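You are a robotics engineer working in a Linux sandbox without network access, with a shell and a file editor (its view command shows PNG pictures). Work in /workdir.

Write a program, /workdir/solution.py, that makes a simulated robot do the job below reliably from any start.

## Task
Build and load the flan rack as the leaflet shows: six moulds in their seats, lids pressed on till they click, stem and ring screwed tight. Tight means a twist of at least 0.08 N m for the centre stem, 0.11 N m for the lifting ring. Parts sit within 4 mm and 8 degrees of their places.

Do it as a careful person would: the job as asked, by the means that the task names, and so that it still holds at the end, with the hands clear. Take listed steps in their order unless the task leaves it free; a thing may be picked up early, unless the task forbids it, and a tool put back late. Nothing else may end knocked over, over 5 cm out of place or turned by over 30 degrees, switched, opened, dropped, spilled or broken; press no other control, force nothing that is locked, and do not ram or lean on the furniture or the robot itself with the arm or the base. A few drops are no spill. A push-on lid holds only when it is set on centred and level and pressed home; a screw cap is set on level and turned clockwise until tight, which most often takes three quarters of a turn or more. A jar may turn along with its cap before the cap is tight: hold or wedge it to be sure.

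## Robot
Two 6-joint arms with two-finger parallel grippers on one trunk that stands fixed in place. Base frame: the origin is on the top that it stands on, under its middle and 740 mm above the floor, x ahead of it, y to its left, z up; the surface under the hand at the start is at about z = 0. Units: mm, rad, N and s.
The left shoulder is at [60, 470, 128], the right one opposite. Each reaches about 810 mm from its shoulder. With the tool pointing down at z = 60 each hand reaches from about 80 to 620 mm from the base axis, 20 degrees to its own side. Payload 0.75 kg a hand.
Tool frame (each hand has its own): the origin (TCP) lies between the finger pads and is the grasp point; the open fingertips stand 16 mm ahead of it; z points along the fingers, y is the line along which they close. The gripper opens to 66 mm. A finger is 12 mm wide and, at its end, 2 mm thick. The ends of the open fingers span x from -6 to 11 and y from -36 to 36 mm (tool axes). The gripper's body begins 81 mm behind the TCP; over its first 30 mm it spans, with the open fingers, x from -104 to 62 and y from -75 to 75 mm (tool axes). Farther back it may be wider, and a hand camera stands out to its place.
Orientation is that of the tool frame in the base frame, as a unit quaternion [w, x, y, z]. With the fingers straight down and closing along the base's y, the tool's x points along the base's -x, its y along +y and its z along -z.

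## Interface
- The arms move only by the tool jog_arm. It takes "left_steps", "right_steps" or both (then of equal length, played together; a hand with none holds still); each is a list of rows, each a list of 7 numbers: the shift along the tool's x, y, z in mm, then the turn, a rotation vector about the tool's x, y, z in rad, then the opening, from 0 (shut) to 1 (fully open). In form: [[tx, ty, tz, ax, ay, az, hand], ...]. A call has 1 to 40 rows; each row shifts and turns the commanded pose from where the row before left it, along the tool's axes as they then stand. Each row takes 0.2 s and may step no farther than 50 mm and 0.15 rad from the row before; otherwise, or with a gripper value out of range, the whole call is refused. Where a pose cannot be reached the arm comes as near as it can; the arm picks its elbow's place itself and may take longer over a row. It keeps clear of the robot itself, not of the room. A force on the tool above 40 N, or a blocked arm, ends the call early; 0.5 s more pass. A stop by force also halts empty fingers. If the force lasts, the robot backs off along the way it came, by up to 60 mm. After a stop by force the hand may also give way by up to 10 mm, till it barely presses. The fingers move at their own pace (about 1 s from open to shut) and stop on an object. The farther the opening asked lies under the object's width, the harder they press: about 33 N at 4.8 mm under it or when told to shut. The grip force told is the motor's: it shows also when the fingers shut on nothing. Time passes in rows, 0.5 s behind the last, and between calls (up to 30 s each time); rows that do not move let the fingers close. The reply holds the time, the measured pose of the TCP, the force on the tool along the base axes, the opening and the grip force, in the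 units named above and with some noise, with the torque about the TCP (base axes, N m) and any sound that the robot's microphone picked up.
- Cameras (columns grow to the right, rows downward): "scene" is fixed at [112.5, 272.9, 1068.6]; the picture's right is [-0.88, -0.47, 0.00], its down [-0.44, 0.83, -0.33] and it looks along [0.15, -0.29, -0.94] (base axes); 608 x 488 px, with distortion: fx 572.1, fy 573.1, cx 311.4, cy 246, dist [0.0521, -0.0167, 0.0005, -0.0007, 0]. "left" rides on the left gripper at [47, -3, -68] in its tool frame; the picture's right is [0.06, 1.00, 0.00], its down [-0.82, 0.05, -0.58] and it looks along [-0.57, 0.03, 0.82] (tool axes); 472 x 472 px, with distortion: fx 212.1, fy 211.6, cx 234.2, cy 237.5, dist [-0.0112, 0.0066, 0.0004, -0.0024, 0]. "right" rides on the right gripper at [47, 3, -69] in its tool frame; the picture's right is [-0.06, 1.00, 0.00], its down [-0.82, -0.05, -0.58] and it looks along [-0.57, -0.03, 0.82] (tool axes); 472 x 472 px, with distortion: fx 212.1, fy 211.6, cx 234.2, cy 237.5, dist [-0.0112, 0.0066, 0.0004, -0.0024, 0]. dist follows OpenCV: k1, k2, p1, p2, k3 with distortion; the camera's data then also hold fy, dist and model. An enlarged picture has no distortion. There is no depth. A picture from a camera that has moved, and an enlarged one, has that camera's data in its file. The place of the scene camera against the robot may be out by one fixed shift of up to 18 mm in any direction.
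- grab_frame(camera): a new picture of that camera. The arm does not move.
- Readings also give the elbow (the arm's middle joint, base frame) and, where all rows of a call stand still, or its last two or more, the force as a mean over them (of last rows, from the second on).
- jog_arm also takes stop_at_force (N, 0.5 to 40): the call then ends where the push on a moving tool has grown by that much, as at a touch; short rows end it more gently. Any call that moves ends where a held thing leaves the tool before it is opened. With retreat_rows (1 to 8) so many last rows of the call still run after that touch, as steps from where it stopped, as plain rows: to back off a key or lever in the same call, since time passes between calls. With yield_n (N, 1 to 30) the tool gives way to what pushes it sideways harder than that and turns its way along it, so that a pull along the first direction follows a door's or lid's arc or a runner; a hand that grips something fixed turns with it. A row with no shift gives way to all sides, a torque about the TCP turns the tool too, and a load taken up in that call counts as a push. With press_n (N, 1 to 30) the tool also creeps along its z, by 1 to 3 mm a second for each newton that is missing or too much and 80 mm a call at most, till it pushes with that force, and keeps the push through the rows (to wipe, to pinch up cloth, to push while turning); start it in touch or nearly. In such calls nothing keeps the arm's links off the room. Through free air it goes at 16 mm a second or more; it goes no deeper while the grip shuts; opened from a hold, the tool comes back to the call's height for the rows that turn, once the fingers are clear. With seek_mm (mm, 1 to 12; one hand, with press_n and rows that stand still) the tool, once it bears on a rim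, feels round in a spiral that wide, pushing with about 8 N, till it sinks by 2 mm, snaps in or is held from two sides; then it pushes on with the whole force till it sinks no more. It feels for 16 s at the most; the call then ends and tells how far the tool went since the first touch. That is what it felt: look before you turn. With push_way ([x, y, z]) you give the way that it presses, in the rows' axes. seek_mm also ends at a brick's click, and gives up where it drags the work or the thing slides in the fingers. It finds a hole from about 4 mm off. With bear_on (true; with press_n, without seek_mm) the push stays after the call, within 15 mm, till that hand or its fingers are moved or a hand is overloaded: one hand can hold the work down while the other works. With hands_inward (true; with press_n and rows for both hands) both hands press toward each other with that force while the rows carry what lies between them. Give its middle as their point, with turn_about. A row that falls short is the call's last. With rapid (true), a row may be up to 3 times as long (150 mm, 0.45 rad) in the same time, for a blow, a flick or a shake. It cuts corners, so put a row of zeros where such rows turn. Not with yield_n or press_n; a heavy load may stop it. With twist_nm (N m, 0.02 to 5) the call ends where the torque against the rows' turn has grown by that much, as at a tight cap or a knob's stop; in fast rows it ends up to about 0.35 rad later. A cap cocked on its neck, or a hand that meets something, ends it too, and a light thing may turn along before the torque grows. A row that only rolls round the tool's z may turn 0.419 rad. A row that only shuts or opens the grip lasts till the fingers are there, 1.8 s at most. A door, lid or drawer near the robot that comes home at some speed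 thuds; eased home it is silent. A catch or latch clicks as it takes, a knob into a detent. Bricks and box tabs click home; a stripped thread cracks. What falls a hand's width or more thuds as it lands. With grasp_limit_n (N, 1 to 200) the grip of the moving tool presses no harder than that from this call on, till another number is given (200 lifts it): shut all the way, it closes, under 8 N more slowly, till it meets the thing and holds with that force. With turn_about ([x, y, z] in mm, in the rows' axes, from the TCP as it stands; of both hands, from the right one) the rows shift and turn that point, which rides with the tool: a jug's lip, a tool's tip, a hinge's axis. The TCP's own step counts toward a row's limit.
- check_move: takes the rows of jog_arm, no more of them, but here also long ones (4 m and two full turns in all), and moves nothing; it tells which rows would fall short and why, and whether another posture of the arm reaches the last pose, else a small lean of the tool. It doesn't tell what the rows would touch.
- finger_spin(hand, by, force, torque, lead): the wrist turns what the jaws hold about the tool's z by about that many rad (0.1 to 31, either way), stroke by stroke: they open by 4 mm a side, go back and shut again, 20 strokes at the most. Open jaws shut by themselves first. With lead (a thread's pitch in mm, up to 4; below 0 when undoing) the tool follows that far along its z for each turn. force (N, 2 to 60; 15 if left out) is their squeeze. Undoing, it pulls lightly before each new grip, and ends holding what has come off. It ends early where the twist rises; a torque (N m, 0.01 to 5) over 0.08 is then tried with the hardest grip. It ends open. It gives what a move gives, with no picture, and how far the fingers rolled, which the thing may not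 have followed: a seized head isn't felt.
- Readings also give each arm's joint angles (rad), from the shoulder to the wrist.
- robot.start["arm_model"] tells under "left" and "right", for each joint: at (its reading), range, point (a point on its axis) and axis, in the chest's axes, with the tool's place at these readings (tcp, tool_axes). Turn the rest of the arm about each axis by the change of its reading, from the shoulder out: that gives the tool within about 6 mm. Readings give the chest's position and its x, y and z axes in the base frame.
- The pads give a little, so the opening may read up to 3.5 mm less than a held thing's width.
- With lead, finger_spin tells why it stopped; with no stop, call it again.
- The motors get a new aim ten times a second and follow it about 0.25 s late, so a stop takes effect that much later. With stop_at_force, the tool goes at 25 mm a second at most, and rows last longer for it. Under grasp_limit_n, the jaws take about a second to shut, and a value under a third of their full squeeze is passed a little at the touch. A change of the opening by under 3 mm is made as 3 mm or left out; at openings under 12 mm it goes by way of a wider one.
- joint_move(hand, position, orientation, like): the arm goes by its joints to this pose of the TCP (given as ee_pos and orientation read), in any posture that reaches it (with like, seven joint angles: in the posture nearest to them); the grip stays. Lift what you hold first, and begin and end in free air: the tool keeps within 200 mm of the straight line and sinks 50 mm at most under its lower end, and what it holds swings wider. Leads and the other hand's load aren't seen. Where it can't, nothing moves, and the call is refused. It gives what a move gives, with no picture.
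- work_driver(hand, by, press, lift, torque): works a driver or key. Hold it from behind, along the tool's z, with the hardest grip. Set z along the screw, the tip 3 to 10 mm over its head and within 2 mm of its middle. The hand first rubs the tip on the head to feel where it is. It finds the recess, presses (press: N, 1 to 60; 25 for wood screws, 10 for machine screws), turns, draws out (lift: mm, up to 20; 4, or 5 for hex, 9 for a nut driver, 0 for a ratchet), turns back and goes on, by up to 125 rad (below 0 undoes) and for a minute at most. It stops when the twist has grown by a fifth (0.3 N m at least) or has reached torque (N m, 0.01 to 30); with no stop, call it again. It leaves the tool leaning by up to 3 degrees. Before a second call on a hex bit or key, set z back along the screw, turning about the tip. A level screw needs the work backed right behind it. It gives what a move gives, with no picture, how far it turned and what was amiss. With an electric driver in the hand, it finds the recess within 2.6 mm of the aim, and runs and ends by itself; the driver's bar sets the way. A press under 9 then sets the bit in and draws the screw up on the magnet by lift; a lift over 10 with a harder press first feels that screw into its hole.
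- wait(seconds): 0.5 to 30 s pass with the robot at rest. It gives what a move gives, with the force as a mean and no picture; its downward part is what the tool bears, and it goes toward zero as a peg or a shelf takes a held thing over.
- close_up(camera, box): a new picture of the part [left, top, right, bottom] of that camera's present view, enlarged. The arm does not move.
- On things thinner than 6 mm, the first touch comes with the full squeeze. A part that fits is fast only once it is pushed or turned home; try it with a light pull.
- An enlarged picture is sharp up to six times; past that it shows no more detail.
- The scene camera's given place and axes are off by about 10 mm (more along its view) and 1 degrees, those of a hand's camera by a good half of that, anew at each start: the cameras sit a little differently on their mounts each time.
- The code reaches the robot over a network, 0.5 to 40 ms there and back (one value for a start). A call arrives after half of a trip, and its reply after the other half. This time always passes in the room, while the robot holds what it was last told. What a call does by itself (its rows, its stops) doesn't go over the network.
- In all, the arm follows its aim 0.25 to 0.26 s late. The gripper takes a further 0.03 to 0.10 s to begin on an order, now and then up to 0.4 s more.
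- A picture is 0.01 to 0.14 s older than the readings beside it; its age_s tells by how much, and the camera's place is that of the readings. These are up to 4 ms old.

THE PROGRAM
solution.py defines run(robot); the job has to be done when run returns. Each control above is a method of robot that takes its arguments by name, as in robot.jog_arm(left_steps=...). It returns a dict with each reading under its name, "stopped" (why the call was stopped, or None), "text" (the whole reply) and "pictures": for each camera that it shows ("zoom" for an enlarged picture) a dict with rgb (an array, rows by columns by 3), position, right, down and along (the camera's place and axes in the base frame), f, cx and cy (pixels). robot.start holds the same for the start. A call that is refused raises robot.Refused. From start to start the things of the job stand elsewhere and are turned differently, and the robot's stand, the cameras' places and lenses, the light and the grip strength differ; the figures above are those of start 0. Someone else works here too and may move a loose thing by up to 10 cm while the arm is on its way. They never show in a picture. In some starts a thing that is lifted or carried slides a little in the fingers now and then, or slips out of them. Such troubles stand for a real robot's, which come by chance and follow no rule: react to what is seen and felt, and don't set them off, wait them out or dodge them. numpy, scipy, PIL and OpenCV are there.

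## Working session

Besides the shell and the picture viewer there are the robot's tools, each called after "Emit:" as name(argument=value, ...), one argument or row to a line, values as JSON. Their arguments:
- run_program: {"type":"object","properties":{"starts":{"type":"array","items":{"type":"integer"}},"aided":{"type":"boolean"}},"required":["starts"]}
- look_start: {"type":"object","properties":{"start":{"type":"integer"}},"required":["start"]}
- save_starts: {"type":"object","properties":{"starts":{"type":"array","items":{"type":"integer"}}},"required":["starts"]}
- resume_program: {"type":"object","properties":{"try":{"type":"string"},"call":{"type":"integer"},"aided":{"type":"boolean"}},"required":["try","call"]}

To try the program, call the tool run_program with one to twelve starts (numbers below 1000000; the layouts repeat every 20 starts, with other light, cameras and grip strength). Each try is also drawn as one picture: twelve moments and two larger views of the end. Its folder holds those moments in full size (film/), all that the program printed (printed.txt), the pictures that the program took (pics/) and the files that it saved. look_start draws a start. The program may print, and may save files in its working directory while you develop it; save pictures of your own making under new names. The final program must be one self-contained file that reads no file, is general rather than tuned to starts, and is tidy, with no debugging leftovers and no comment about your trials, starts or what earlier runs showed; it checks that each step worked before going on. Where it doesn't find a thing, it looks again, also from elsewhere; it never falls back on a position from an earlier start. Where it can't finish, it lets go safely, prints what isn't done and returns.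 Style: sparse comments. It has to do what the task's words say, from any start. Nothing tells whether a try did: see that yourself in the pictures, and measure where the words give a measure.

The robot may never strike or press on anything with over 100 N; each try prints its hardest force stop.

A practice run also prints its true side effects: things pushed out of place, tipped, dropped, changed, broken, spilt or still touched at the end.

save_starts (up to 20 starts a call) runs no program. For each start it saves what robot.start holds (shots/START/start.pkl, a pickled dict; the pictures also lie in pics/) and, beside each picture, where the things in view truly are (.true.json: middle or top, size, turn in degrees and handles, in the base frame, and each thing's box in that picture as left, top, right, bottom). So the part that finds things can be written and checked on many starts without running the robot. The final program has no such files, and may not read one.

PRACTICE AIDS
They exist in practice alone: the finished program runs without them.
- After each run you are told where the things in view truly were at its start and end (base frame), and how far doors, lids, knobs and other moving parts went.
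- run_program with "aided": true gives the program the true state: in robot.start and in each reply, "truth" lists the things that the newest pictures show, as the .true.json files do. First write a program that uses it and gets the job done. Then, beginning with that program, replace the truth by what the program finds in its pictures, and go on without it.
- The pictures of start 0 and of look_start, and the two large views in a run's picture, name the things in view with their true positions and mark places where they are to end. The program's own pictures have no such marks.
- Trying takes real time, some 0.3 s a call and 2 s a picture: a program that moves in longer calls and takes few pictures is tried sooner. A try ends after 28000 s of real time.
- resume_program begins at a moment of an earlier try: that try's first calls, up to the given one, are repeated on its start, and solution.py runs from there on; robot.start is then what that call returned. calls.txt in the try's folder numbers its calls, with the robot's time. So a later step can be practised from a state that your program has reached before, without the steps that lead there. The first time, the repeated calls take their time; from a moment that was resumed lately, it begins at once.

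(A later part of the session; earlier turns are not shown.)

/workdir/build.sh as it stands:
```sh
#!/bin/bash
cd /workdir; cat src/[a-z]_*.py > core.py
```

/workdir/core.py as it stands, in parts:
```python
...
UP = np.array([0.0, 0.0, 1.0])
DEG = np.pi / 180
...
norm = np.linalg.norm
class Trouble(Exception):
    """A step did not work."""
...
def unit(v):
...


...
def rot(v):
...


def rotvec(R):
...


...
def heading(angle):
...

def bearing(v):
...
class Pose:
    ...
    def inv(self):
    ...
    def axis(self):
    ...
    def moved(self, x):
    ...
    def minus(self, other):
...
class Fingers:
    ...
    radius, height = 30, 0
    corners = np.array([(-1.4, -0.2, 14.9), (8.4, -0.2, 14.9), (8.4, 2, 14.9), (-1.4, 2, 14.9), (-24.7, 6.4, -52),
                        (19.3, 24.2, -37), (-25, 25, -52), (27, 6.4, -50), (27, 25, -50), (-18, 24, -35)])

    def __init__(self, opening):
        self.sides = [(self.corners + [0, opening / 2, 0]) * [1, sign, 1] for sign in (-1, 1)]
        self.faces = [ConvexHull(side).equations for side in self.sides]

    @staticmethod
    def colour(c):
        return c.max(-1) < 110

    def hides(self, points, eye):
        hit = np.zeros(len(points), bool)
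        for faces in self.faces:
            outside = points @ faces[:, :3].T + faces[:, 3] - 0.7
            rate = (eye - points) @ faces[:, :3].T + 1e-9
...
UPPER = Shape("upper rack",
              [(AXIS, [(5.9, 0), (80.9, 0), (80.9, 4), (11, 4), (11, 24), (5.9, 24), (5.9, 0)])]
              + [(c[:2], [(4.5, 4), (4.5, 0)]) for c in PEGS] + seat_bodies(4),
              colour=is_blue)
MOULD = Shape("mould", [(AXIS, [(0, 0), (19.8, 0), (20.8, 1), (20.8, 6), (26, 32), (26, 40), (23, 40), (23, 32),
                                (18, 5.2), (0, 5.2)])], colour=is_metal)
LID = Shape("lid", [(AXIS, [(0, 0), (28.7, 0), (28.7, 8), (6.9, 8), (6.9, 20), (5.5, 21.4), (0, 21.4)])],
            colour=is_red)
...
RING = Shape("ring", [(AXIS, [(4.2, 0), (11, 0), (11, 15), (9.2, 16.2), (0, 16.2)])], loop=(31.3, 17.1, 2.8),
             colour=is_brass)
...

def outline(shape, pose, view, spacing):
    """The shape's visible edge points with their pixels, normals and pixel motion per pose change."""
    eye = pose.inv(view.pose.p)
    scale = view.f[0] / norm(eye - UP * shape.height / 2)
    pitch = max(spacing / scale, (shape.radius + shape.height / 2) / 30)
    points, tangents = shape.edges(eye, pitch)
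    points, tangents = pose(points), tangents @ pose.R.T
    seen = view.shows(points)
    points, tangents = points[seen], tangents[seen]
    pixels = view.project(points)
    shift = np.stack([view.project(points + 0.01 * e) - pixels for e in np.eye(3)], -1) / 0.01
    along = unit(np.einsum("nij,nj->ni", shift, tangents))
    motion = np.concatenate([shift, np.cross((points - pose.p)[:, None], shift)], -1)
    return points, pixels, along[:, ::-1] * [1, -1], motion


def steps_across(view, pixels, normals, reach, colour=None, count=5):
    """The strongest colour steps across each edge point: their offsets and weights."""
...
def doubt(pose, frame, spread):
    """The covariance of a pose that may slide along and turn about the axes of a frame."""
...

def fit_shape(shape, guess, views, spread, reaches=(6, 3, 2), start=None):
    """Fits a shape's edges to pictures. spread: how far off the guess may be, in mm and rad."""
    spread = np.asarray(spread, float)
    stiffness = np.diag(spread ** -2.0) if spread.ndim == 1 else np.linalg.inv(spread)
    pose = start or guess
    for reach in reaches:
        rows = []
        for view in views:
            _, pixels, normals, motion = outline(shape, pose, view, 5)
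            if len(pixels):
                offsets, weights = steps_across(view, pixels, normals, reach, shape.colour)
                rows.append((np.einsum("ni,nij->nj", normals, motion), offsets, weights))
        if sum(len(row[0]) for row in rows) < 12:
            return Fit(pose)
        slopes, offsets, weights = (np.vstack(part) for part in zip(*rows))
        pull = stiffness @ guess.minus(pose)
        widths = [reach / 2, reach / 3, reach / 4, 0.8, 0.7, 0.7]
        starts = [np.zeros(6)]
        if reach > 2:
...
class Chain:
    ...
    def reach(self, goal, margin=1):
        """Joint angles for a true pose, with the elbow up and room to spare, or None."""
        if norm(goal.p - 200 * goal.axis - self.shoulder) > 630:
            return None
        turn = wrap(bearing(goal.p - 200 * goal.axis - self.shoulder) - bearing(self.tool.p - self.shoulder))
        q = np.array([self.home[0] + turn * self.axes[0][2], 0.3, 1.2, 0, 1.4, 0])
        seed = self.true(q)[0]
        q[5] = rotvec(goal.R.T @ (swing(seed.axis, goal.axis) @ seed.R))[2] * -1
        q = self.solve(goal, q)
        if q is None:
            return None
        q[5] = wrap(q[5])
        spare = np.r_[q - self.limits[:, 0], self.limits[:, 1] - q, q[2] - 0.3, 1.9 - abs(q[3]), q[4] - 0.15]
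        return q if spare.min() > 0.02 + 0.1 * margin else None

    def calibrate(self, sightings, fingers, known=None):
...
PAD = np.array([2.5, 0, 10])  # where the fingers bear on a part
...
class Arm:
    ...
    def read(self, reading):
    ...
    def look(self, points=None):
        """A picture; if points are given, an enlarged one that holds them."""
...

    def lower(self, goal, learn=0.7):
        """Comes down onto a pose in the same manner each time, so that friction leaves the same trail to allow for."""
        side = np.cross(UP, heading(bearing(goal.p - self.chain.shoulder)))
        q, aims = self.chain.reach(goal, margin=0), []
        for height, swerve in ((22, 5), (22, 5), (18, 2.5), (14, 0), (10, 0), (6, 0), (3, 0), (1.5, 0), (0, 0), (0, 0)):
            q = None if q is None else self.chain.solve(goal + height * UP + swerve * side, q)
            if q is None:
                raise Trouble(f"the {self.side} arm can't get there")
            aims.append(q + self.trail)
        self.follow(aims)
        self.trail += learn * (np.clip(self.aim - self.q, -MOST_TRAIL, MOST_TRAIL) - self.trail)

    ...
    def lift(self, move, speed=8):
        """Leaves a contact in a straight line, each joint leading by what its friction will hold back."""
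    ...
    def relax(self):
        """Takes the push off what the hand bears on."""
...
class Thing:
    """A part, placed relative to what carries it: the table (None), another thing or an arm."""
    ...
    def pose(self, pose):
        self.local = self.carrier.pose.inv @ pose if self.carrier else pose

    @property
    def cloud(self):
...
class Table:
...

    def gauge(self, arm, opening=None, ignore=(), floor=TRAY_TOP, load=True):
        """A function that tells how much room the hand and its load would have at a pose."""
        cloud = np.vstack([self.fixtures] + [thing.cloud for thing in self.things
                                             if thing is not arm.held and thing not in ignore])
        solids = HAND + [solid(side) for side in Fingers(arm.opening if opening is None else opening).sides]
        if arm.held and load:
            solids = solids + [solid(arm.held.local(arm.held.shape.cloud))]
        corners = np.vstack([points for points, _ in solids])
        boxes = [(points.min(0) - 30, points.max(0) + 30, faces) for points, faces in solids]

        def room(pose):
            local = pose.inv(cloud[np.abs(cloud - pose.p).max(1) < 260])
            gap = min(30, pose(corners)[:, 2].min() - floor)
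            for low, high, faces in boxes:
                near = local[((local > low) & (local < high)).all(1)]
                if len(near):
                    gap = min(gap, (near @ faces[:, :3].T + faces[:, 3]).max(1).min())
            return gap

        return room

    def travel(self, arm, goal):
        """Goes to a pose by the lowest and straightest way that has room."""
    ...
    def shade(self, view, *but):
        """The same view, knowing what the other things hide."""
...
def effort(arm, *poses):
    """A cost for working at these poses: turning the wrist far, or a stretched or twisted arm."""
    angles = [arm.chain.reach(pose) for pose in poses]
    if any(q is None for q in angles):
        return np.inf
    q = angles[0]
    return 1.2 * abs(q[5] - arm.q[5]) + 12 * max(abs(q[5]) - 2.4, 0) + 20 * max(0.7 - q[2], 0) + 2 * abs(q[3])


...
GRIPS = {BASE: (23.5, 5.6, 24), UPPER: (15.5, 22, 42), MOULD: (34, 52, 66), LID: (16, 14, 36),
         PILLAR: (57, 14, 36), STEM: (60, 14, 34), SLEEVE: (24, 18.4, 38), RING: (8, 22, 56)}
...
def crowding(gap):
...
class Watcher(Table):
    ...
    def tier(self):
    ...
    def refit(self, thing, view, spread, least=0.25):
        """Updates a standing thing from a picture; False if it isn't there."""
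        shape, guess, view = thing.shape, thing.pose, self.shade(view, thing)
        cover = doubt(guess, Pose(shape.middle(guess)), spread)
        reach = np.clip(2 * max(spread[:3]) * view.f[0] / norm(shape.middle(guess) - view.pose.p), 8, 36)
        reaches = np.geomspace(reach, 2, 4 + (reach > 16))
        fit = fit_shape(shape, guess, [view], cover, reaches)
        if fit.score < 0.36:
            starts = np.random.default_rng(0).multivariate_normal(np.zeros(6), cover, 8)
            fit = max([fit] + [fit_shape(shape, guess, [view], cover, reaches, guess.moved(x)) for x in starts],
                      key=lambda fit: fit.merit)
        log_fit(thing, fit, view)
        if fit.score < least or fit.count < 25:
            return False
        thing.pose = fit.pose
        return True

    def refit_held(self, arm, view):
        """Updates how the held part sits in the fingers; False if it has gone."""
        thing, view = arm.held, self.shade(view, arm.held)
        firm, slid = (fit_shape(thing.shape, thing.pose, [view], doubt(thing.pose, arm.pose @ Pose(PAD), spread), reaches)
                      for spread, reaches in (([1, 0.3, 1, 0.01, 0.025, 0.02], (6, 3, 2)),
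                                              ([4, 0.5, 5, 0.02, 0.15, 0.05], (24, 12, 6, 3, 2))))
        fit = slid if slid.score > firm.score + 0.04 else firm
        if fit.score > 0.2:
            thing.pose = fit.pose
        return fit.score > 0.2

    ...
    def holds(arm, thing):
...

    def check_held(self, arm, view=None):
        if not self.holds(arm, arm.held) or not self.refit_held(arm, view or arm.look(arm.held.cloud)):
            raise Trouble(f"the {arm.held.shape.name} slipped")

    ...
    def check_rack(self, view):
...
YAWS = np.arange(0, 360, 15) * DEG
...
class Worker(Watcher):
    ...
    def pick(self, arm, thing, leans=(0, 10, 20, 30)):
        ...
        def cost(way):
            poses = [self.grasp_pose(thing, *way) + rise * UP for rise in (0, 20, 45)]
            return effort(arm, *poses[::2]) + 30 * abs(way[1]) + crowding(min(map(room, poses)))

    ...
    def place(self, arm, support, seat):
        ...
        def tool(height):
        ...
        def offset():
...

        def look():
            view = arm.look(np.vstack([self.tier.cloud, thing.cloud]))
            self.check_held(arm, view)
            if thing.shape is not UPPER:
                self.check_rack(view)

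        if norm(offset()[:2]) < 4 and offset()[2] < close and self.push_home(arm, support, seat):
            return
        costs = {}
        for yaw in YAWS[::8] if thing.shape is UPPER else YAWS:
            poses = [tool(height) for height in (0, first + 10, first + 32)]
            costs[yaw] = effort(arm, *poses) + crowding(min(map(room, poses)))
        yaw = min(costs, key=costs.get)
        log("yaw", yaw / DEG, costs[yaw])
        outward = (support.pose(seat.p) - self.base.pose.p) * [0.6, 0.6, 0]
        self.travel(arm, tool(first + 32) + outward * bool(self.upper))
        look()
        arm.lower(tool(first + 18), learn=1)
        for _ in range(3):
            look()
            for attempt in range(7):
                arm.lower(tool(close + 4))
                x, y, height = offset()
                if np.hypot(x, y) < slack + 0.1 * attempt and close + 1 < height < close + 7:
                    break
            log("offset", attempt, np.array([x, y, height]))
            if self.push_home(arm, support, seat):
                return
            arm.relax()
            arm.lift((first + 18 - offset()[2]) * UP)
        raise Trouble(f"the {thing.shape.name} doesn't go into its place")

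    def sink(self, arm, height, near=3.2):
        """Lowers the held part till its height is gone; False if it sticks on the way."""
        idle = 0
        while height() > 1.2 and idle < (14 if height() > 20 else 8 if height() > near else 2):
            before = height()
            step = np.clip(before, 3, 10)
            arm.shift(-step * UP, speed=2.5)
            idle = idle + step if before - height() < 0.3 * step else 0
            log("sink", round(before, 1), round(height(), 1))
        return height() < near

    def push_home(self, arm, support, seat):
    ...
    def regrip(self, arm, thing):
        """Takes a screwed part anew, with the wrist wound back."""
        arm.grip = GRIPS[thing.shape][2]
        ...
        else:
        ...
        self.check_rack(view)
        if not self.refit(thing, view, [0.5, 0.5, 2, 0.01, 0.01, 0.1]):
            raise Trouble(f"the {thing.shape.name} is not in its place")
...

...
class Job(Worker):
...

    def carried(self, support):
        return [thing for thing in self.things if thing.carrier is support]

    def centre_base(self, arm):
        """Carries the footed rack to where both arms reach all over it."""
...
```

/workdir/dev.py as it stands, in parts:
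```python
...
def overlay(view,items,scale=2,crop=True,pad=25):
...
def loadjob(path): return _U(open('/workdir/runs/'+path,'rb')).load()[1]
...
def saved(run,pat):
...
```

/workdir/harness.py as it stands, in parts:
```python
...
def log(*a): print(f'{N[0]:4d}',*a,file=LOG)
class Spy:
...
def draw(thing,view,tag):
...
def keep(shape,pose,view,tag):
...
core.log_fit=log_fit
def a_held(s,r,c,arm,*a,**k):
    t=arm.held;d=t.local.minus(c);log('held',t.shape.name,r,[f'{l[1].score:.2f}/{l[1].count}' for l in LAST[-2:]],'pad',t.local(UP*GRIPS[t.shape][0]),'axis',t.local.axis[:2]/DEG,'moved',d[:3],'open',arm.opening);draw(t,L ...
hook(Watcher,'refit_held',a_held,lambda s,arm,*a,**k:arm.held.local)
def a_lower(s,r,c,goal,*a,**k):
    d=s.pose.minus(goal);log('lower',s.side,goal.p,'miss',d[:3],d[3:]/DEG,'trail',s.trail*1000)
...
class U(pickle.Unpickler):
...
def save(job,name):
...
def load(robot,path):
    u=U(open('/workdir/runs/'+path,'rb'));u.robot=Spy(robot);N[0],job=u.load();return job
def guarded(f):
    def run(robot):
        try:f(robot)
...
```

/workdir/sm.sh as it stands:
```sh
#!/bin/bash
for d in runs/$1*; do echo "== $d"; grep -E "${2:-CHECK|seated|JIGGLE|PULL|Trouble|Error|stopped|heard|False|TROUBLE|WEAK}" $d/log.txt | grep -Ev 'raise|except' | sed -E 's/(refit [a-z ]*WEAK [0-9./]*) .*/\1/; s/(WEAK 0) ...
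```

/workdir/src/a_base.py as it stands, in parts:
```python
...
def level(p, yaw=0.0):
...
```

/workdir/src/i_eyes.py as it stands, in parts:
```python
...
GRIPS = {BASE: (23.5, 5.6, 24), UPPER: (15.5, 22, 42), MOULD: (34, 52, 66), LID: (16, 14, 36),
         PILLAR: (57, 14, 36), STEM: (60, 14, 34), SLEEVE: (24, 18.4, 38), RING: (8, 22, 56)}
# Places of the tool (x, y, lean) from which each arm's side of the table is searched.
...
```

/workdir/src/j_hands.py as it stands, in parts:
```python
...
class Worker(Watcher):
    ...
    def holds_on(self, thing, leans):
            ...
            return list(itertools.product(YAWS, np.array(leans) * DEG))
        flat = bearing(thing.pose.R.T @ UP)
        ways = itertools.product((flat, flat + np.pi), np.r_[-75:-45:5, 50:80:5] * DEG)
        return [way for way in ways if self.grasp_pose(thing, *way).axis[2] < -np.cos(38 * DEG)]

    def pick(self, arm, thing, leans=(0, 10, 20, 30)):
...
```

View /workdir/tmp/m1.png

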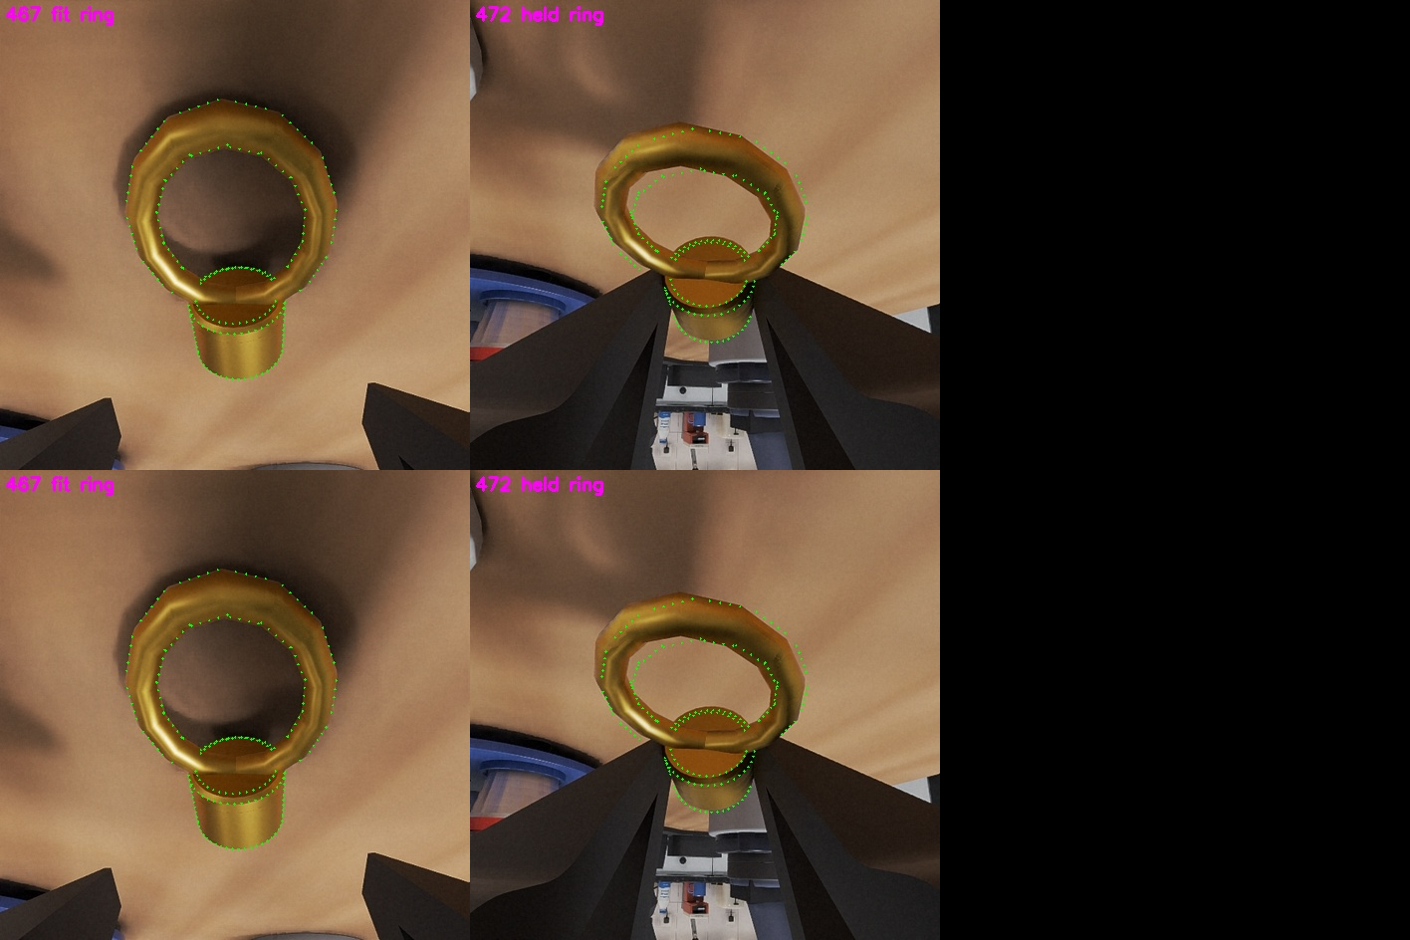

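```bash
cd /workdir; for s in 0 1 5 13; do grep -h -E "screwed|PULL" runs/023_start$s/log.txt | awk '/screwed/{printf "%s ", $NF} /PULL/{printf "PULL %s %.3f\n",$5,$6}'; done; grep -h "yaw " runs/023_start0/log.txt | awk '{printf "%.0f/%.1f ",$3,$4}'; python3 - <<'E'
def sub(f,a,b):
    f='/workdir/src/'+f;s=open(f).read();assert s.count(a)==1,(f,a,s.count(a));open(f,'w').write(s.replace(a,b))
sub('h_cell.py','''        self.local = self.carrier.pose.inv @ pose if self.carrier else pose
''','''        local = self.carrier.pose.inv @ pose if self.carrier else pose
        self.local = Pose(local.p, rot(rotvec(local.R)))
''')
sub('d_see.py','''def outline(shape, pose, view, spacing):
    """The shape's visible edge points with their pixels, normals and pixel motion per pose change."""
    eye = pose.inv(view.pose.p)''','''def outline(shape, pose, view, spacing, pivot=None):
    """The shape's visible edge points with their pixels, normals and pixel motion per pose change."""
    eye, pivot = pose.inv(view.pose.p), pivot or pose''')
sub('d_see.py','np.cross((points - pose.p)[:, None], shift)','np.cross((points - pivot.p)[:, None], shift)')
sub('d_see.py','''def fit_shape(shape, guess, views, spread, reaches=(6, 3, 2), start=None):
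    """Fits a shape's edges to pictures. spread: how far off the guess may be, in mm and rad."""
''','''def fit_shape(shape, guess, views, spread, reaches, start=None, riders=()):
    """Fits a shape's edges to pictures.

    spread: how far off the guess may be, in mm and rad. riders: (shape, local pose, view) of what moves with it.
    """
''')
sub('d_see.py','''        for view in views:
            _, pixels, normals, motion = outline(shape, pose, view, 5)
            if len(pixels):
                offsets, weights = steps_across(view, pixels, normals, reach, shape.colour)''','''        for part, local, view in [(shape, Pose(), view) for view in views] + list(riders):
            _, pixels, normals, motion = outline(part, pose @ local, view, 5, pose)
            if len(pixels):
                offsets, weights = steps_across(view, pixels, normals, reach, part.colour)''')
sub('i_eyes.py','''        shape, guess, view = thing.shape, thing.pose, self.shade(view, thing)
''','''        riders = [(LID, mould.local @ lid.local, self.shade(view, lid))
                  for mould in self.carried(thing) for lid in self.carried(mould) if lid.shape is LID]
        shape, guess, view = thing.shape, thing.pose, self.shade(view, thing)
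''')
sub('i_eyes.py','''        fit = fit_shape(shape, guess, [view], cover, reaches)
''','''        fit = fit_shape(shape, guess, [view], cover, reaches, None, riders)
''')
sub('i_eyes.py','reaches, guess.moved(x)) for x in starts]','reaches, guess.moved(x), riders) for x in starts]')
s=open('/workdir/src/i_eyes.py').read()
a=s.index('    def refit_held');b=s.index('    @staticmethod')
s=s[:a]+'''    def refit_held(self, arm):
        """Updates how the held part sits in the fingers; False if it isn't seen there."""
        thing = arm.held
        shape, guess, view = thing.shape, thing.pose, self.shade(arm.look(thing.cloud), thing)
        pads = arm.pose @ Pose(PAD)
        firm = doubt(guess, pads, [1, 0.3, 1, 0.01, 0.025, 0.02])
        slid = doubt(guess, pads, [4, 0.5, 5, 0.02, 0.15, 0.05]) + doubt(guess, guess, [0, 0, 0, 0, 0, 0.2])
        fits = [fit_shape(shape, guess, [view], firm, (6, 3, 2)), fit_shape(shape, guess, [view], slid, (24, 12, 6, 3, 2))]
        if max(fit.score for fit in fits) < 0.36:
            starts = np.random.default_rng(0).multivariate_normal(np.zeros(6), 2 * slid, 24)
            fits += [fit_shape(shape, guess, [view], 4 * slid, (24, 12, 6, 3, 2), guess.moved(x)) for x in starts]
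        fit = max(fits, key=lambda fit: fit.merit + 0.03 * (fit is fits[0]))
        log_held(arm, fit, view)
        if fit.score > 0.22:
            thing.pose = fit.pose
        return fit.score > 0.22

'''+s[b:]
open('/workdir/src/i_eyes.py','w').write(s)
sub('i_eyes.py','''    def check_held(self, arm, view=None):
        if not self.holds(arm, arm.held) or not self.refit_held(arm, view or arm.look(arm.held.cloud)):''','''    def check_held(self, arm):
        if not self.holds(arm, arm.held) or not self.refit_held(arm):''')
sub('k_job.py','''    def carried(self, support):
        return [thing for thing in self.things if thing.carrier is support]

''','')
sub('h_cell.py','''    def gauge(self''','''    def carried(self, support):
        return [thing for thing in self.things if thing.carrier is support]

    def gauge(self''')
sub('f_chain.py','''        spare = np.r_[q - self.limits[:, 0], self.limits[:, 1] - q, q[2] - 0.3, 1.9 - abs(q[3]), q[4] - 0.15]
        return q if spare.min() > 0.02 + 0.1 * margin else None
''','''        return q if self.spare(q) > 0.02 + 0.1 * margin else None

    def spare(self, q):
        return np.r_[q - self.limits[:, 0], self.limits[:, 1] - q, q[2] - 0.3, 1.9 - abs(q[3]), q[4] - 0.15].min()
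''')
sub('h_cell.py','''    q = angles[0]
    return 1.2 * abs(q[5] - arm.q[5]) + 12 * max(abs(q[5]) - 2.4, 0) + 20 * max(0.7 - q[2], 0) + 2 * abs(q[3])''','''    q, spare = angles[0], min(map(arm.chain.spare, angles))
    return 1.2 * abs(q[5] - arm.q[5]) + 300 * max(0.4 - spare, 0) ** 2 + 2 * abs(q[3])''')
sub('g_arm.py','''    def lower(self, goal, learn=0.7):
        """Comes down onto a pose in the same manner each time, so that friction leaves the same trail to allow for."""
        side = np.cross(UP, heading(bearing(goal.p - self.chain.shoulder)))
''','''    def lower(self, goal, learn=0.7, free=UP):
        """Comes down onto a pose in the same manner each time, so that friction leaves the same trail to allow for."""
        side = np.cross(UP, heading(bearing(goal.p - self.chain.shoulder)))
        if side @ free < 0:
            side = -side
''')
s=open('/workdir/src/j_hands.py').read()
a=s.index('        def look():');b=s.index('    def sink(')
s=s[:a]+'''        def look():
            self.check_held(arm)
            if thing.shape is not UPPER:
                self.check_rack(arm.look(self.tier.cloud))

        if norm(offset()[:2]) < 4 and offset()[2] < close and self.push_home(arm, support, seat):
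            return
        # On the upper tier a part comes in from the side, past the ring.
        outward = (support.pose(seat.p) - self.base.pose.p) * [0.3, 0.3, 0] * bool(self.upper) * (thing.shape in (MOULD, LID))
        costs = {}
        for yaw in YAWS[::8] if thing.shape is UPPER else YAWS:
            poses = [tool(0), tool(close + 20), tool(first + 36) + outward]
            costs[yaw] = effort(arm, *poses) + crowding(min(map(room, poses)))
        yaw = min(costs, key=costs.get)
        log("yaw", yaw / DEG, costs[yaw])
        self.travel(arm, tool(first + 32) + outward)
        look()
        arm.lower(tool(first + 18) + outward, 1, outward)
        # The camera is least sure along its line of sight, so later tries feel that way first.
        sight = unit((thing.pose.p - arm.eye(arm.pose).pose.p) * [1, 1, 0]) * (2 * slack + 0.4)
        for bias in (0 * sight, 0 * sight, -sight, sight, np.cross(UP, sight), np.cross(sight, UP)):
            look()
            for attempt in range(7):
                arm.lower(tool(close + 4) + bias, free=outward)
                x, y, height = offset() - bias @ support.pose.R
                if np.hypot(x, y) < slack + 0.1 * attempt and close + 1 < height < close + 7:
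                    break
            log("offset", attempt, np.array([x, y, height]), bias)
            if self.push_home(arm, support, seat):
                return
            log("STUCK", thing.shape.name, offset())
            arm.relax()
            arm.lift((first + 18 - offset()[2]) * UP)
        raise Trouble(f"the {thing.shape.name} doesn't go into its place")

'''+s[b:]
open('/workdir/src/j_hands.py','w').write(s)
sub('j_hands.py','''            return effort(arm, *poses[::2]) + 30 * abs(way[1]) + crowding(min(map(room, poses)))''','''            return effort(arm, *poses[::2]) + 30 * abs(way[1]) + 8 * (way[1] < 0) + crowding(min(map(room, poses)))''')
sub('j_hands.py','[0.5, 0.5, 2, 0.01, 0.01, 0.1]):','[0.5, 0.5, 2, 0.01, 0.01, 0.1], 0.14):')
s=open('/workdir/harness.py').read()
a=s.index("def a_held");b=s.index("def a_lower")
s=s[:a]+'''def log_held(arm,f,view):
    t=arm.held;L=arm.pose.inv@f.pose;d=L.minus(t.local);log('held',t.shape.name,'' if f.score>.36 else 'WEAK','SLID' if norm(L(UP*GRIPS[t.shape][0])-t.local(UP*GRIPS[t.shape][0]))>2.5 or norm(d[3:])>4*DEG else '',f'{f.score:.2f}/{f.count}','pad',L(UP*GRIPS[t.shape][0]),'axis',L.axis[:2]/DEG,'moved',d[:3],d[3:]/DEG,'open',arm.opening);draw(Thing(t.shape,f.pose),view,'held');keep(t.shape,t.pose,view,'held')
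core.log_held=log_held
'''+s[b:]
s=s.replace("    u=U(open('/workdir/runs/'+path,'rb'));u.robot=Spy(robot);N[0],job=u.load();return job","""    u=U(open('/workdir/runs/'+path,'rb'));u.robot=Spy(robot);N[0],job=u.load()
    for t in job.things:t.local=Pose(t.local.p,rot(rotvec(t.local.R)))
    return job""")
open('/workdir/harness.py','w').write(s)
E
./build.sh; cat > tmp/c1.py <<'E'
from dev import *
import core
core.log_fit=lambda *a:None
job=loadjob('023_start5/ck_lids.pkl');B=job.base.pose
print('ref',B.p,B.yaw/DEG)
for sh,pose,v in saved('023_start5','0[34][0-9][0-9]_fit_footed'):
    if 345<int(v.name[:4])<437:
        job.base.pose=B;job.refit(job.base,v,[2.5,2.5,1.5,.012,.012,.025]);print(v.name[:4],job.base.pose.p,round(job.base.pose.yaw/DEG,1),end='; ')
job=loadjob('023_start13/ck_sleeve.pkl')
sh,pose,v=saved('023_start13','0472_held')[0];tool=v.blockers[0][1]
slid=doubt(pose,tool@Pose(PAD),[4,.5,5,.02,.15,.05])+doubt(pose,pose,[0,0,0,0,0,.2])
f=fit_shape(sh,pose,[v],slid,(24,12,6,3,2));print(f.score,f.pose.minus(pose))
print(sorted(round(fit_shape(sh,pose,[v],4*slid,(24,12,6,3,2),pose.moved(x)).score,2) for x in np.random.default_rng(0).multivariate_normal(np.zeros(6),2*slid,24)))
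E
python3 -m tmp.c1
```

```text
19.4] 18.3] 18.0] 16.5] 15.6] 14.9] PULL 0.1] 0.014
62.1] 61.8] 61.3] 60.6] 60.3] 59.2] 58.9] 58.0] 57.5] 57.9] PULL 0.22] 0.022
19.9] 18.7] 17.8] 16.6] 15.6] 15.6] PULL 0.14] 0.019
62.1] 61.0] 60.6] 59.8] 59.2] 58.3] 57.9] 57.2] 56.8] 56.7] 56.7] PULL 0.24] 0.025
19.3] 18.9] 18.0] 17.2] 15.7] 15.1] PULL 0.2] 0.018
62.9] 62.1] 61.5] 60.7] 59.9] 59.1] 58.5] 57.8] 57.7] PULL 0.24] 0.026
19.1] 18.4] 17.5] 16.4] 15.6] 15.1] PULL 0.08] 0.014
62.0] 61.2] 60.4] 60.3] 59.6] 59.0] 58.5] 58.1] 57.5] 58.2] PULL 0.25] 0.029
345/0.1 270/0.1 0/2.7 120/3.9 225/12.5 135/16.7 0/16.6 195/2.0 255/2.6 285/1.4 120/4.6 240/4.4 240/4.1 225/2.1 225/0.8 255/3.0 255/2.9 255/3.0 255/2.9 ref [212.87  -2.53   0.52] 60.02276551185754
0353 [212.91  -3.3    0.24] 60.3; 0355 [213.14  -2.18   1.09] 60.2; 0363 [213.08  -2.27   0.97] 60.3; 0374 [213.81  -1.6    0.66] 59.4; 0376 [214.33  -0.57   1.11] 59.4; 0386 [213.87  -0.93   1.09] 59.4; 0396 [212.83  -2.42   0.42] 59.8; 0398 [212.22  -1.63  -1.72] 59.3; 0408 [213.1   -2.57  -1.15] 60.1; 0415 [213.91  -2.38  -2.37] 59.1; 0425 [213.3   -2.9   -1.14] 60.3; 0427 [213.03  -2.28   0.41] 59.9; 0429 [213.28  -2.29  -0.28] 59.9; 0436 [213.19  -2.33  -1.27] 59.8; 0.20464214459403665 [ 0.19 -1.51 -0.37 -0.06  0.09  0.07]
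[np.float64(0.08), np.float64(0.09), np.float64(0.09), np.float64(0.09), np.float64(0.1), np.float64(0.11), np.float64(0.11), np.float64(0.13), np.float64(0.13), np.float64(0.13), np.float64(0.14), np.float64(0.14), np.float64(0.14), np.float64(0.15), np.float64(0.15), np.float64(0.15), np.float64(0.15), np.float64(0.16), np.float64(0.16), np.float64(0.16), np.float64(0.16), np.float64(0.17), np.float64(0.17), np.float64(0.17)]
```

```bash
cd /workdir; cat > tmp/c2.py <<'E'
from dev import *
import time
sh,pose,v=saved('023_start13','0472_held')[0];tool=v.blockers[0][1]
res=[]
for spin in np.arange(-40,41,8):
  for pitch in (-8,-4,0,4,8):
    P=tool@Pose(PAD);st=P@Pose(R=rot([0,pitch*DEG,0]))@P.inv@pose@level(0*UP,spin*DEG)
    f=fit_shape(sh,st,[v],doubt(st,P,[2,1,2,.02,.05,.03])+doubt(st,st,[0,0,0,0,0,.08]),(12,6,3,2));res.append((f.score,spin,pitch,f))
res.sort(key=lambda r:-r[0])
for r in res[:6]:print(round(r[0],2),r[1:3],(pose.inv@r[3].pose).minus(Pose())*[1,1,1,57,57,57],tool.inv(r[3].pose(8*UP)))
Image.fromarray(overlay(v,[(sh,res[0][3].pose)],2)).save('tmp/m1.png')
E
python3 -m tmp.c2
```

```text
0.17 (np.int64(-24), 0) [ -0.26  -0.09   1.67  -3.4   -0.94 -19.82] [4.02 0.28 8.5 ]
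0.17 (np.int64(-24), 4) [ -0.19  -0.27   1.6   -4.    -1.08 -20.06] [4.   0.22 8.62]
0.16 (np.int64(-16), 8) [  0.15  -2.3    0.13  -8.06  -1.69 -15.46] [ 3.24  0.01 10.61]
0.16 (np.int64(-16), 0) [ -0.25  -0.3    1.15  -2.95  -0.97 -18.67] [3.67 0.3  8.96]
0.16 (np.int64(-8), 8) [ -0.13  -0.84   0.11  -6.84  -1.58 -10.42] [2.69 0.26 9.42]
0.15 (np.int64(16), 0) [-0.16 -0.47  0.4  -2.24  0.02 19.16] [3.12 0.23 9.55]
```

View /workdir/tmp/m1.png

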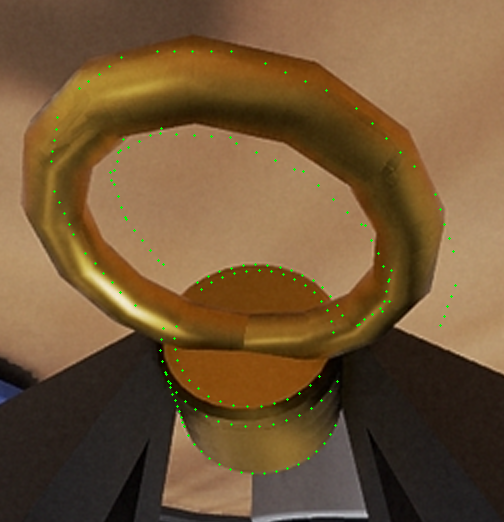

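```bash
cd /workdir; python3 - <<'E'
def sub(f,a,b):
    f='/workdir/src/'+f;s=open(f).read();assert s.count(a)==1,(f,a,s.count(a));open(f,'w').write(s.replace(a,b))
sub('i_eyes.py','RING: (8, 22, 56)','RING: (4, 22, 56)')
sub('j_hands.py','''        flat = bearing(thing.pose.R.T @ UP)
        ways = itertools.product((flat, flat + np.pi), np.r_[-75:-45:5, 50:80:5] * DEG)
''','''        flat = bearing(thing.pose.R.T @ UP)
        leans = np.arange(62 if thing.shape is RING else 50, 85, 4) * DEG
        ways = itertools.product((flat, flat + np.pi), np.r_[leans, -leans])
''')
E
./build.sh; sed -i 's/CHECK|seated|JIGGLE|PULL|Trouble|Error|stopped|heard|False|TROUBLE|WEAK/CHECK|JIGGLE|STUCK|SLID|Trouble|Error|stopped|crack|thud|TROUBLE|WEAK/; s/(refit \[a-z \]\*WEAK/([a-z ]*WEAK/' sm.sh; cat sm.sh | head -3 | cut -c1-200
```

```text
#!/bin/bash
for d in runs/$1*; do echo "== $d"; grep -E "${2:-CHECK|JIGGLE|STUCK|SLID|Trouble|Error|stopped|crack|thud|TROUBLE|WEAK}" $d/log.txt | grep -Ev 'raise|except' | sed -E 's/([a-z ]*WEAK [0-9./]*) .*/\1/
```

Emit:
run_program(
  starts=[0,1,13,10,18,7],
)

```text
start 0: the program ran to its end; ended at 1342 s after 811 calls; force stops 0; side effects: none; picture: runs/024_start0/film.png
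truly, at the start (base frame, mm): footed flan rack middle [307.0, 53.0, 15.0], turned 88.0 degrees; pillar middle [285.0, 190.0, 47.0], turned -90.0 degrees; pillar middle [375.0, 190.0, 47.0], turned -90.0 degrees; pillar middle [465.0, 190.0, 47.0], turned -90.0 degrees; upper flan rack middle [402.0, -151.0, 20.0], turned -96.0 degrees; flan mould middle [280.0, 365.0, 28.0], turned -90.0 degrees; flan mould middle [264.0, 267.0, 28.0], turned 45.0 degrees; flan mould middle [375.0, 365.0, 28.0], turned -90.0 degrees; flan mould middle [375.0, 277.0, 28.0], turned -90.0 degrees; flan mould middle [470.0, 365.0, 28.0], turned -90.0 degrees; flan mould middle [470.0, 277.0, 28.0], turned -90.0 degrees; stem sleeve middle [374.0, -266.0, 25.0], turned -169.0 degrees; mould lid middle [302.0, -377.0, 19.0], turned -87.0 degrees; mould lid middle [306.0, -467.0, 19.0], turned -87.0 degrees; mould lid middle [381.0, -329.0, 19.0], turned 86.0 degrees; mould lid middle [401.0, -463.0, 19.0], turned -87.0 degrees
truly, at the end (base frame, mm): footed flan rack middle [211.0, -3.0, 15.0], turned 89.0 degrees; pillar middle [246.0, 56.0, 54.0], turned 164.0 degrees; pillar middle [142.0, -2.0, 54.0], turned -135.0 degrees; pillar middle [244.0, -64.0, 54.0], turned 135.0 degrees; upper flan rack middle [211.0, -4.0, 96.0], turned -31.0 degrees; flan mould middle [188.0, -43.0, 108.0], turned -76.0 degrees; flan mould middle [258.0, -5.0, 108.0], turned 26.0 degrees; flan mould middle [189.0, 36.0, 108.0], turned -151.0 degrees; stem sleeve middle [212.0, -3.0, 125.0], turned -125.0 degrees; mould lid middle [189.0, 38.0, 62.0], turned 15.0 degrees; mould lid middle [189.0, 36.0, 134.0], turned -12.0 degrees; mould lid middle [258.0, -5.0, 134.0], turned -120.0 degrees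; mould lid middle [188.0, -43.0, 134.0], turned -61.0 degrees; centre stem middle [211.0, -3.0, 85.0], turned -35.0 degrees; lifting ring middle [211.0, -3.0, 168.0], turned 49.0 degrees; flan rack board middle [397.0, -381.0, 9.0], turned -87.0 degrees
the pillar is not in its place: looking again
DONE

start 1: the program ran to its end; ended at 999 s after 620 calls; force stops 0; side effects: fl pillar2 is still touched; picture: runs/024_start1/film.png
truly, at the start (base frame, mm): footed flan rack middle [228.0, 24.0, 15.0], turned 170.0 degrees; pillar middle [225.0, 228.0, 47.0], turned -91.0 degrees; pillar middle [315.0, 228.0, 47.0], turned -91.0 degrees; pillar middle [405.0, 227.0, 47.0], turned -91.0 degrees; upper flan rack middle [424.0, -6.0, 20.0], turned -90.0 degrees; flan mould middle [222.0, 403.0, 28.0], turned -91.0 degrees; flan mould middle [221.0, 315.0, 28.0], turned -91.0 degrees; flan mould middle [317.0, 403.0, 28.0], turned -91.0 degrees; flan mould middle [316.0, 315.0, 28.0], turned -91.0 degrees; flan mould middle [412.0, 402.0, 28.0], turned -91.0 degrees; flan mould middle [411.0, 314.0, 28.0], turned -91.0 degrees; stem sleeve middle [315.0, -195.0, 9.0], turned 171.0 degrees; mould lid middle [253.0, -325.0, 19.0], turned -95.0 degrees; mould lid middle [246.0, -415.0, 19.0], turned -95.0 degrees; mould lid middle [348.0, -333.0, 19.0], turned -95.0 degrees; mould lid middle [340.0, -422.0, 19.0], turned -95.0 degrees
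truly, at the end (base frame, mm): footed flan rack middle [222.0, -6.0, 15.0], turned -144.0 degrees; pillar middle [250.0, 58.0, 55.0], turned -56.0 degrees; pillar middle [153.0, -12.0, 55.0], turned -131.0 degrees; pillar middle [405.0, 225.0, 81.0], turned -78.0 degrees; upper flan rack middle [424.0, -6.0, 20.0], turned -90.0 degrees; flan mould middle [222.0, 403.0, 28.0], turned -91.0 degrees; flan mould middle [195.0, 31.0, 36.0], turned -117.0 degrees; flan mould middle [317.0, 402.0, 28.0], turned -91.0 degrees; flan mould middle [203.0, -48.0, 36.0], turned 3.0 degrees; flan mould middle [412.0, 401.0, 28.0], turned -91.0 degrees; flan mould middle [268.0, -2.0, 36.0], turned 1.0 degrees; stem sleeve middle [315.0, -195.0, 9.0], turned 171.0 degrees; mould lid middle [195.0, 31.0, 62.0], turned -96.0 degrees; mould lid middle [203.0, -48.0, 62.0], turned 32.0 degrees; mould lid middle [268.0, -2.0, 62.0], turned -60.0 degrees; mould lid middle [340.0, -423.0, 19.0], turned -95.0 degrees
the rack is not where it was: looking again
the left arm can't get there: looking again
the left arm can't get there: looking again
the left arm can't get there: looking again
the left arm can't get there: looking again
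the left arm can't get there: looking again
core.Trouble: the left arm can't get there

start 13: the program ran to its end; ended at 1528 s after 919 calls; force stops 1, the hardest at 42 N; side effects: none; picture: runs/024_start13/film.png
truly, at the start (base frame, mm): footed flan rack middle [222.0, 44.0, 15.0], turned -6.0 degrees; pillar middle [237.0, 240.0, 47.0], turned -92.0 degrees; pillar middle [327.0, 237.0, 47.0], turned -92.0 degrees; pillar middle [417.0, 234.0, 47.0], turned -92.0 degrees; upper flan rack middle [418.0, -62.0, 20.0], turned -94.0 degrees; flan mould middle [238.0, 415.0, 28.0], turned -92.0 degrees; flan mould middle [231.0, 314.0, 28.0], turned -175.0 degrees; flan mould middle [333.0, 412.0, 28.0], turned -92.0 degrees; flan mould middle [330.0, 324.0, 28.0], turned -92.0 degrees; flan mould middle [428.0, 409.0, 28.0], turned -92.0 degrees; flan mould middle [481.0, 204.0, 24.0], turned 180.0 degrees; stem sleeve middle [399.0, -186.0, 17.0], turned 116.0 degrees; mould lid middle [221.0, -312.0, 19.0], turned 118.0 degrees; mould lid middle [230.0, -397.0, 19.0], turned -90.0 degrees; mould lid middle [415.0, -308.0, 19.0], turned 56.0 degrees; mould lid middle [348.0, -421.0, 19.0], turned -53.0 degrees
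truly, at the end (base frame, mm): footed flan rack middle [205.0, -10.0, 15.0], turned -31.0 degrees; pillar middle [241.0, 49.0, 54.0], turned 160.0 degrees; pillar middle [136.0, -9.0, 54.0], turned -138.0 degrees; pillar middle [238.0, -71.0, 54.0], turned 86.0 degrees; upper flan rack middle [205.0, -10.0, 96.0], turned -31.0 degrees; flan mould middle [180.0, -49.0, 108.0], turned 117.0 degrees; flan mould middle [251.0, -11.0, 108.0], turned 176.0 degrees; flan mould middle [182.0, 32.0, 108.0], turned -76.0 degrees; stem sleeve middle [205.0, -10.0, 125.0], turned 155.0 degrees; mould lid middle [180.0, -49.0, 134.0], turned -16.0 degrees; mould lid middle [181.0, -50.0, 62.0], turned 156.0 degrees; mould lid middle [182.0, 32.0, 134.0], turned 36.0 degrees; mould lid middle [181.0, 31.0, 62.0], turned -121.0 degrees; mould lid middle [251.0, -11.0, 134.0], turned -98.0 degrees; centre stem middle [205.0, -10.0, 85.0], turned -61.0 degrees; lifting ring middle [205.0, -10.0, 168.0], turned 31.0 degrees
the lid doesn't go into its place: looking again
DONE

start 10: the program ran to its end; ended at 797 s after 519 calls; force stops 0; side effects: none; picture: runs/024_start10/film.png
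truly, at the start (base frame, mm): footed flan rack middle [216.0, 108.0, 15.0], turned -2.0 degrees; pillar middle [235.0, 290.0, 47.0], turned -90.0 degrees; pillar middle [325.0, 290.0, 47.0], turned -90.0 degrees; pillar middle [415.0, 290.0, 47.0], turned -90.0 degrees; upper flan rack middle [406.0, 7.0, 20.0], turned -94.0 degrees; flan mould middle [230.0, 465.0, 28.0], turned -90.0 degrees; flan mould middle [248.0, 397.0, 28.0], turned -7.0 degrees; flan mould middle [325.0, 465.0, 28.0], turned -90.0 degrees; flan mould middle [325.0, 377.0, 28.0], turned -90.0 degrees; flan mould middle [420.0, 465.0, 28.0], turned -90.0 degrees; flan mould middle [420.0, 377.0, 28.0], turned -90.0 degrees; stem sleeve middle [499.0, -366.0, 9.0], turned 91.0 degrees; mould lid middle [231.0, -258.0, 19.0], turned -88.0 degrees; mould lid middle [235.0, -348.0, 19.0], turned -88.0 degrees; mould lid middle [326.0, -254.0, 19.0], turned -88.0 degrees; mould lid middle [339.0, -392.0, 16.0], turned 120.0 degrees
truly, at the end (base frame, mm): footed flan rack middle [206.0, -1.0, 15.0], turned -30.0 degrees; pillar middle [241.0, 47.0, 50.0], turned -122.0 degrees; pillar middle [325.0, 290.0, 47.0], turned -90.0 degrees; pillar middle [415.0, 290.0, 47.0], turned -90.0 degrees; upper flan rack middle [406.0, 7.0, 20.0], turned -94.0 degrees; flan mould middle [230.0, 465.0, 28.0], turned -90.0 degrees; flan mould middle [325.0, 465.0, 28.0], turned -90.0 degrees; flan mould middle [420.0, 465.0, 28.0], turned -90.0 degrees; stem sleeve middle [499.0, -366.0, 9.0], turned 91.0 degrees; mould lid middle [183.0, 39.0, 62.0], turned -11.0 degrees; mould lid middle [235.0, -348.0, 19.0], turned -88.0 degrees; mould lid middle [183.0, -41.0, 62.0], turned -71.0 degrees; mould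 lid middle [339.0, -392.0, 16.0], turned 120.0 degrees; mould lid middle [254.0, -1.0, 62.0], turned -39.0 degrees; mould lid middle [425.0, -385.0, 17.0], turned -91.0 degrees; centre stem middle [206.0, -1.0, 85.0], turned -56.0 degrees
the pillar is not in its place: looking again
the pillar doesn't go into its place: looking again
the fingers missed the pillar: looking again
the pillar is not where it was: looking again
core.Trouble: the left arm can't get there

start 18: the program ran to its end; ended at 1024 s after 654 calls; force stops 0; side effects: none; picture: runs/024_start18/film.png
truly, at the start (base frame, mm): footed flan rack middle [361.0, 100.0, 15.0], turned 86.0 degrees; pillar middle [285.0, 240.0, 47.0], turned -90.0 degrees; pillar middle [375.0, 240.0, 47.0], turned -90.0 degrees; pillar middle [465.0, 240.0, 47.0], turned -90.0 degrees; upper flan rack middle [460.0, -80.0, 20.0], turned -90.0 degrees; flan mould middle [296.0, 415.0, 28.0], turned 41.0 degrees; flan mould middle [262.0, 326.0, 28.0], turned -75.0 degrees; flan mould middle [375.0, 415.0, 28.0], turned -90.0 degrees; flan mould middle [375.0, 327.0, 28.0], turned -90.0 degrees; flan mould middle [470.0, 327.0, 28.0], turned -90.0 degrees; stem sleeve middle [366.0, -174.0, 9.0], turned 4.0 degrees; mould lid middle [280.0, -307.0, 19.0], turned -90.0 degrees; mould lid middle [278.0, -447.0, 16.0], turned 23.0 degrees; mould lid middle [375.0, -307.0, 19.0], turned -90.0 degrees; mould lid middle [375.0, -397.0, 19.0], turned -90.0 degrees; mould lid middle [477.0, -287.0, 19.0], turned 21.0 degrees
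truly, at the end (base frame, mm): footed flan rack middle [223.0, -3.0, 15.0], turned 87.0 degrees; pillar middle [155.0, 1.0, 55.0], turned -133.0 degrees; upper flan rack middle [223.0, -2.0, 105.0], turned -149.0 degrees; flan mould middle [296.0, 415.0, 28.0], turned 41.0 degrees; flan mould middle [375.0, 415.0, 28.0], turned -90.0 degrees; flan mould middle [470.0, 415.0, 28.0], turned -90.0 degrees; flan mould middle [501.0, 73.0, 25.0], turned -159.0 degrees; stem sleeve middle [366.0, -174.0, 9.0], turned 4.0 degrees; mould lid middle [278.0, -447.0, 16.0], turned 23.0 degrees; mould lid middle [494.0, 97.0, 30.0], turned -179.0 degrees; mould lid middle [375.0, -397.0, 19.0], turned -90.0 degrees; mould lid middle [202.0, 39.0, 62.0], turned -32.0 degrees; mould lid middle [487.0, -379.0, 19.0], turned -68.0 degrees; centre stem middle [223.0, -3.0, 85.0], turned -47.0 degrees; lifting ring middle [254.0, -223.0, 16.0], turned 92.0 degrees; flan rack board middle [375.0, 335.0, 4.0], turned -90.0 degrees
the lid is not where it was: looking again
the pillar is not in its place: looking again
the right arm was stopped: stopped in row 12 (right hand): the held thing left the tool; the commanded pose is now the measured one: looking again
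the right arm was stopped: stopped in row 6 (right hand): the held thing left the tool; the commanded pose is now the measured one: looking again
the upper rack is not in its place: looking again
core.Trouble: the rack is not to be seen

start 7: the program ran to its end; ended at 1883 s after 1158 calls; force stops 3, the hardest at 40 N; side effects: none; picture: runs/024_start7/film.png
truly, at the start (base frame, mm): footed flan rack middle [286.0, 67.0, 15.0], turned -90.0 degrees; pillar middle [273.0, 235.0, 47.0], turned -94.0 degrees; pillar middle [363.0, 229.0, 47.0], turned -94.0 degrees; pillar middle [453.0, 223.0, 47.0], turned -94.0 degrees; upper flan rack middle [470.0, -63.0, 20.0], turned -88.0 degrees; flan mould middle [289.0, 399.0, 28.0], turned 1.0 degrees; flan mould middle [290.0, 312.0, 28.0], turned 47.0 degrees; flan mould middle [375.0, 403.0, 28.0], turned -94.0 degrees; flan mould middle [369.0, 316.0, 28.0], turned -94.0 degrees; flan mould middle [470.0, 397.0, 28.0], turned -94.0 degrees; flan mould middle [464.0, 309.0, 28.0], turned -94.0 degrees; stem sleeve middle [426.0, -236.0, 25.0], turned -118.0 degrees; mould lid middle [295.0, -340.0, 19.0], turned -80.0 degrees; mould lid middle [311.0, -428.0, 19.0], turned -80.0 degrees; mould lid middle [388.0, -323.0, 19.0], turned -80.0 degrees; mould lid middle [398.0, -437.0, 19.0], turned -162.0 degrees
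truly, at the end (base frame, mm): footed flan rack middle [193.0, -14.0, 15.0], turned -26.0 degrees; pillar middle [125.0, -18.0, 54.0], turned -75.0 degrees; pillar middle [232.0, -72.0, 54.0], turned -64.0 degrees; pillar middle [224.0, 47.0, 54.0], turned -121.0 degrees; upper flan rack middle [194.0, -14.0, 96.0], turned -27.0 degrees; flan mould middle [168.0, 24.0, 36.0], turned 50.0 degrees; flan mould middle [173.0, -55.0, 36.0], turned 110.0 degrees; flan mould middle [171.0, -56.0, 108.0], turned -78.0 degrees; flan mould middle [240.0, -13.0, 108.0], turned 46.0 degrees; flan mould middle [167.0, 26.0, 108.0], turned -156.0 degrees; stem sleeve middle [194.0, -14.0, 125.0], turned -72.0 degrees; mould lid middle [167.0, 26.0, 134.0], turned -86.0 degrees; mould lid middle [240.0, -13.0, 134.0], turned -161.0 degrees; mould lid middle [171.0, -56.0, 134.0], turned -47.0 degrees; lifting ring middle [193.0, -14.0, 168.0], turned 176.0 degrees; flan rack board middle [391.0, -331.0, 9.0], turned -80.0 degrees
the pillar doesn't go into its place: looking again
the lid doesn't go into its place: looking again
the rack is not where it was: looking again
the lid doesn't go into its place: looking again
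the lid doesn't go into its place: looking again
DONE
```

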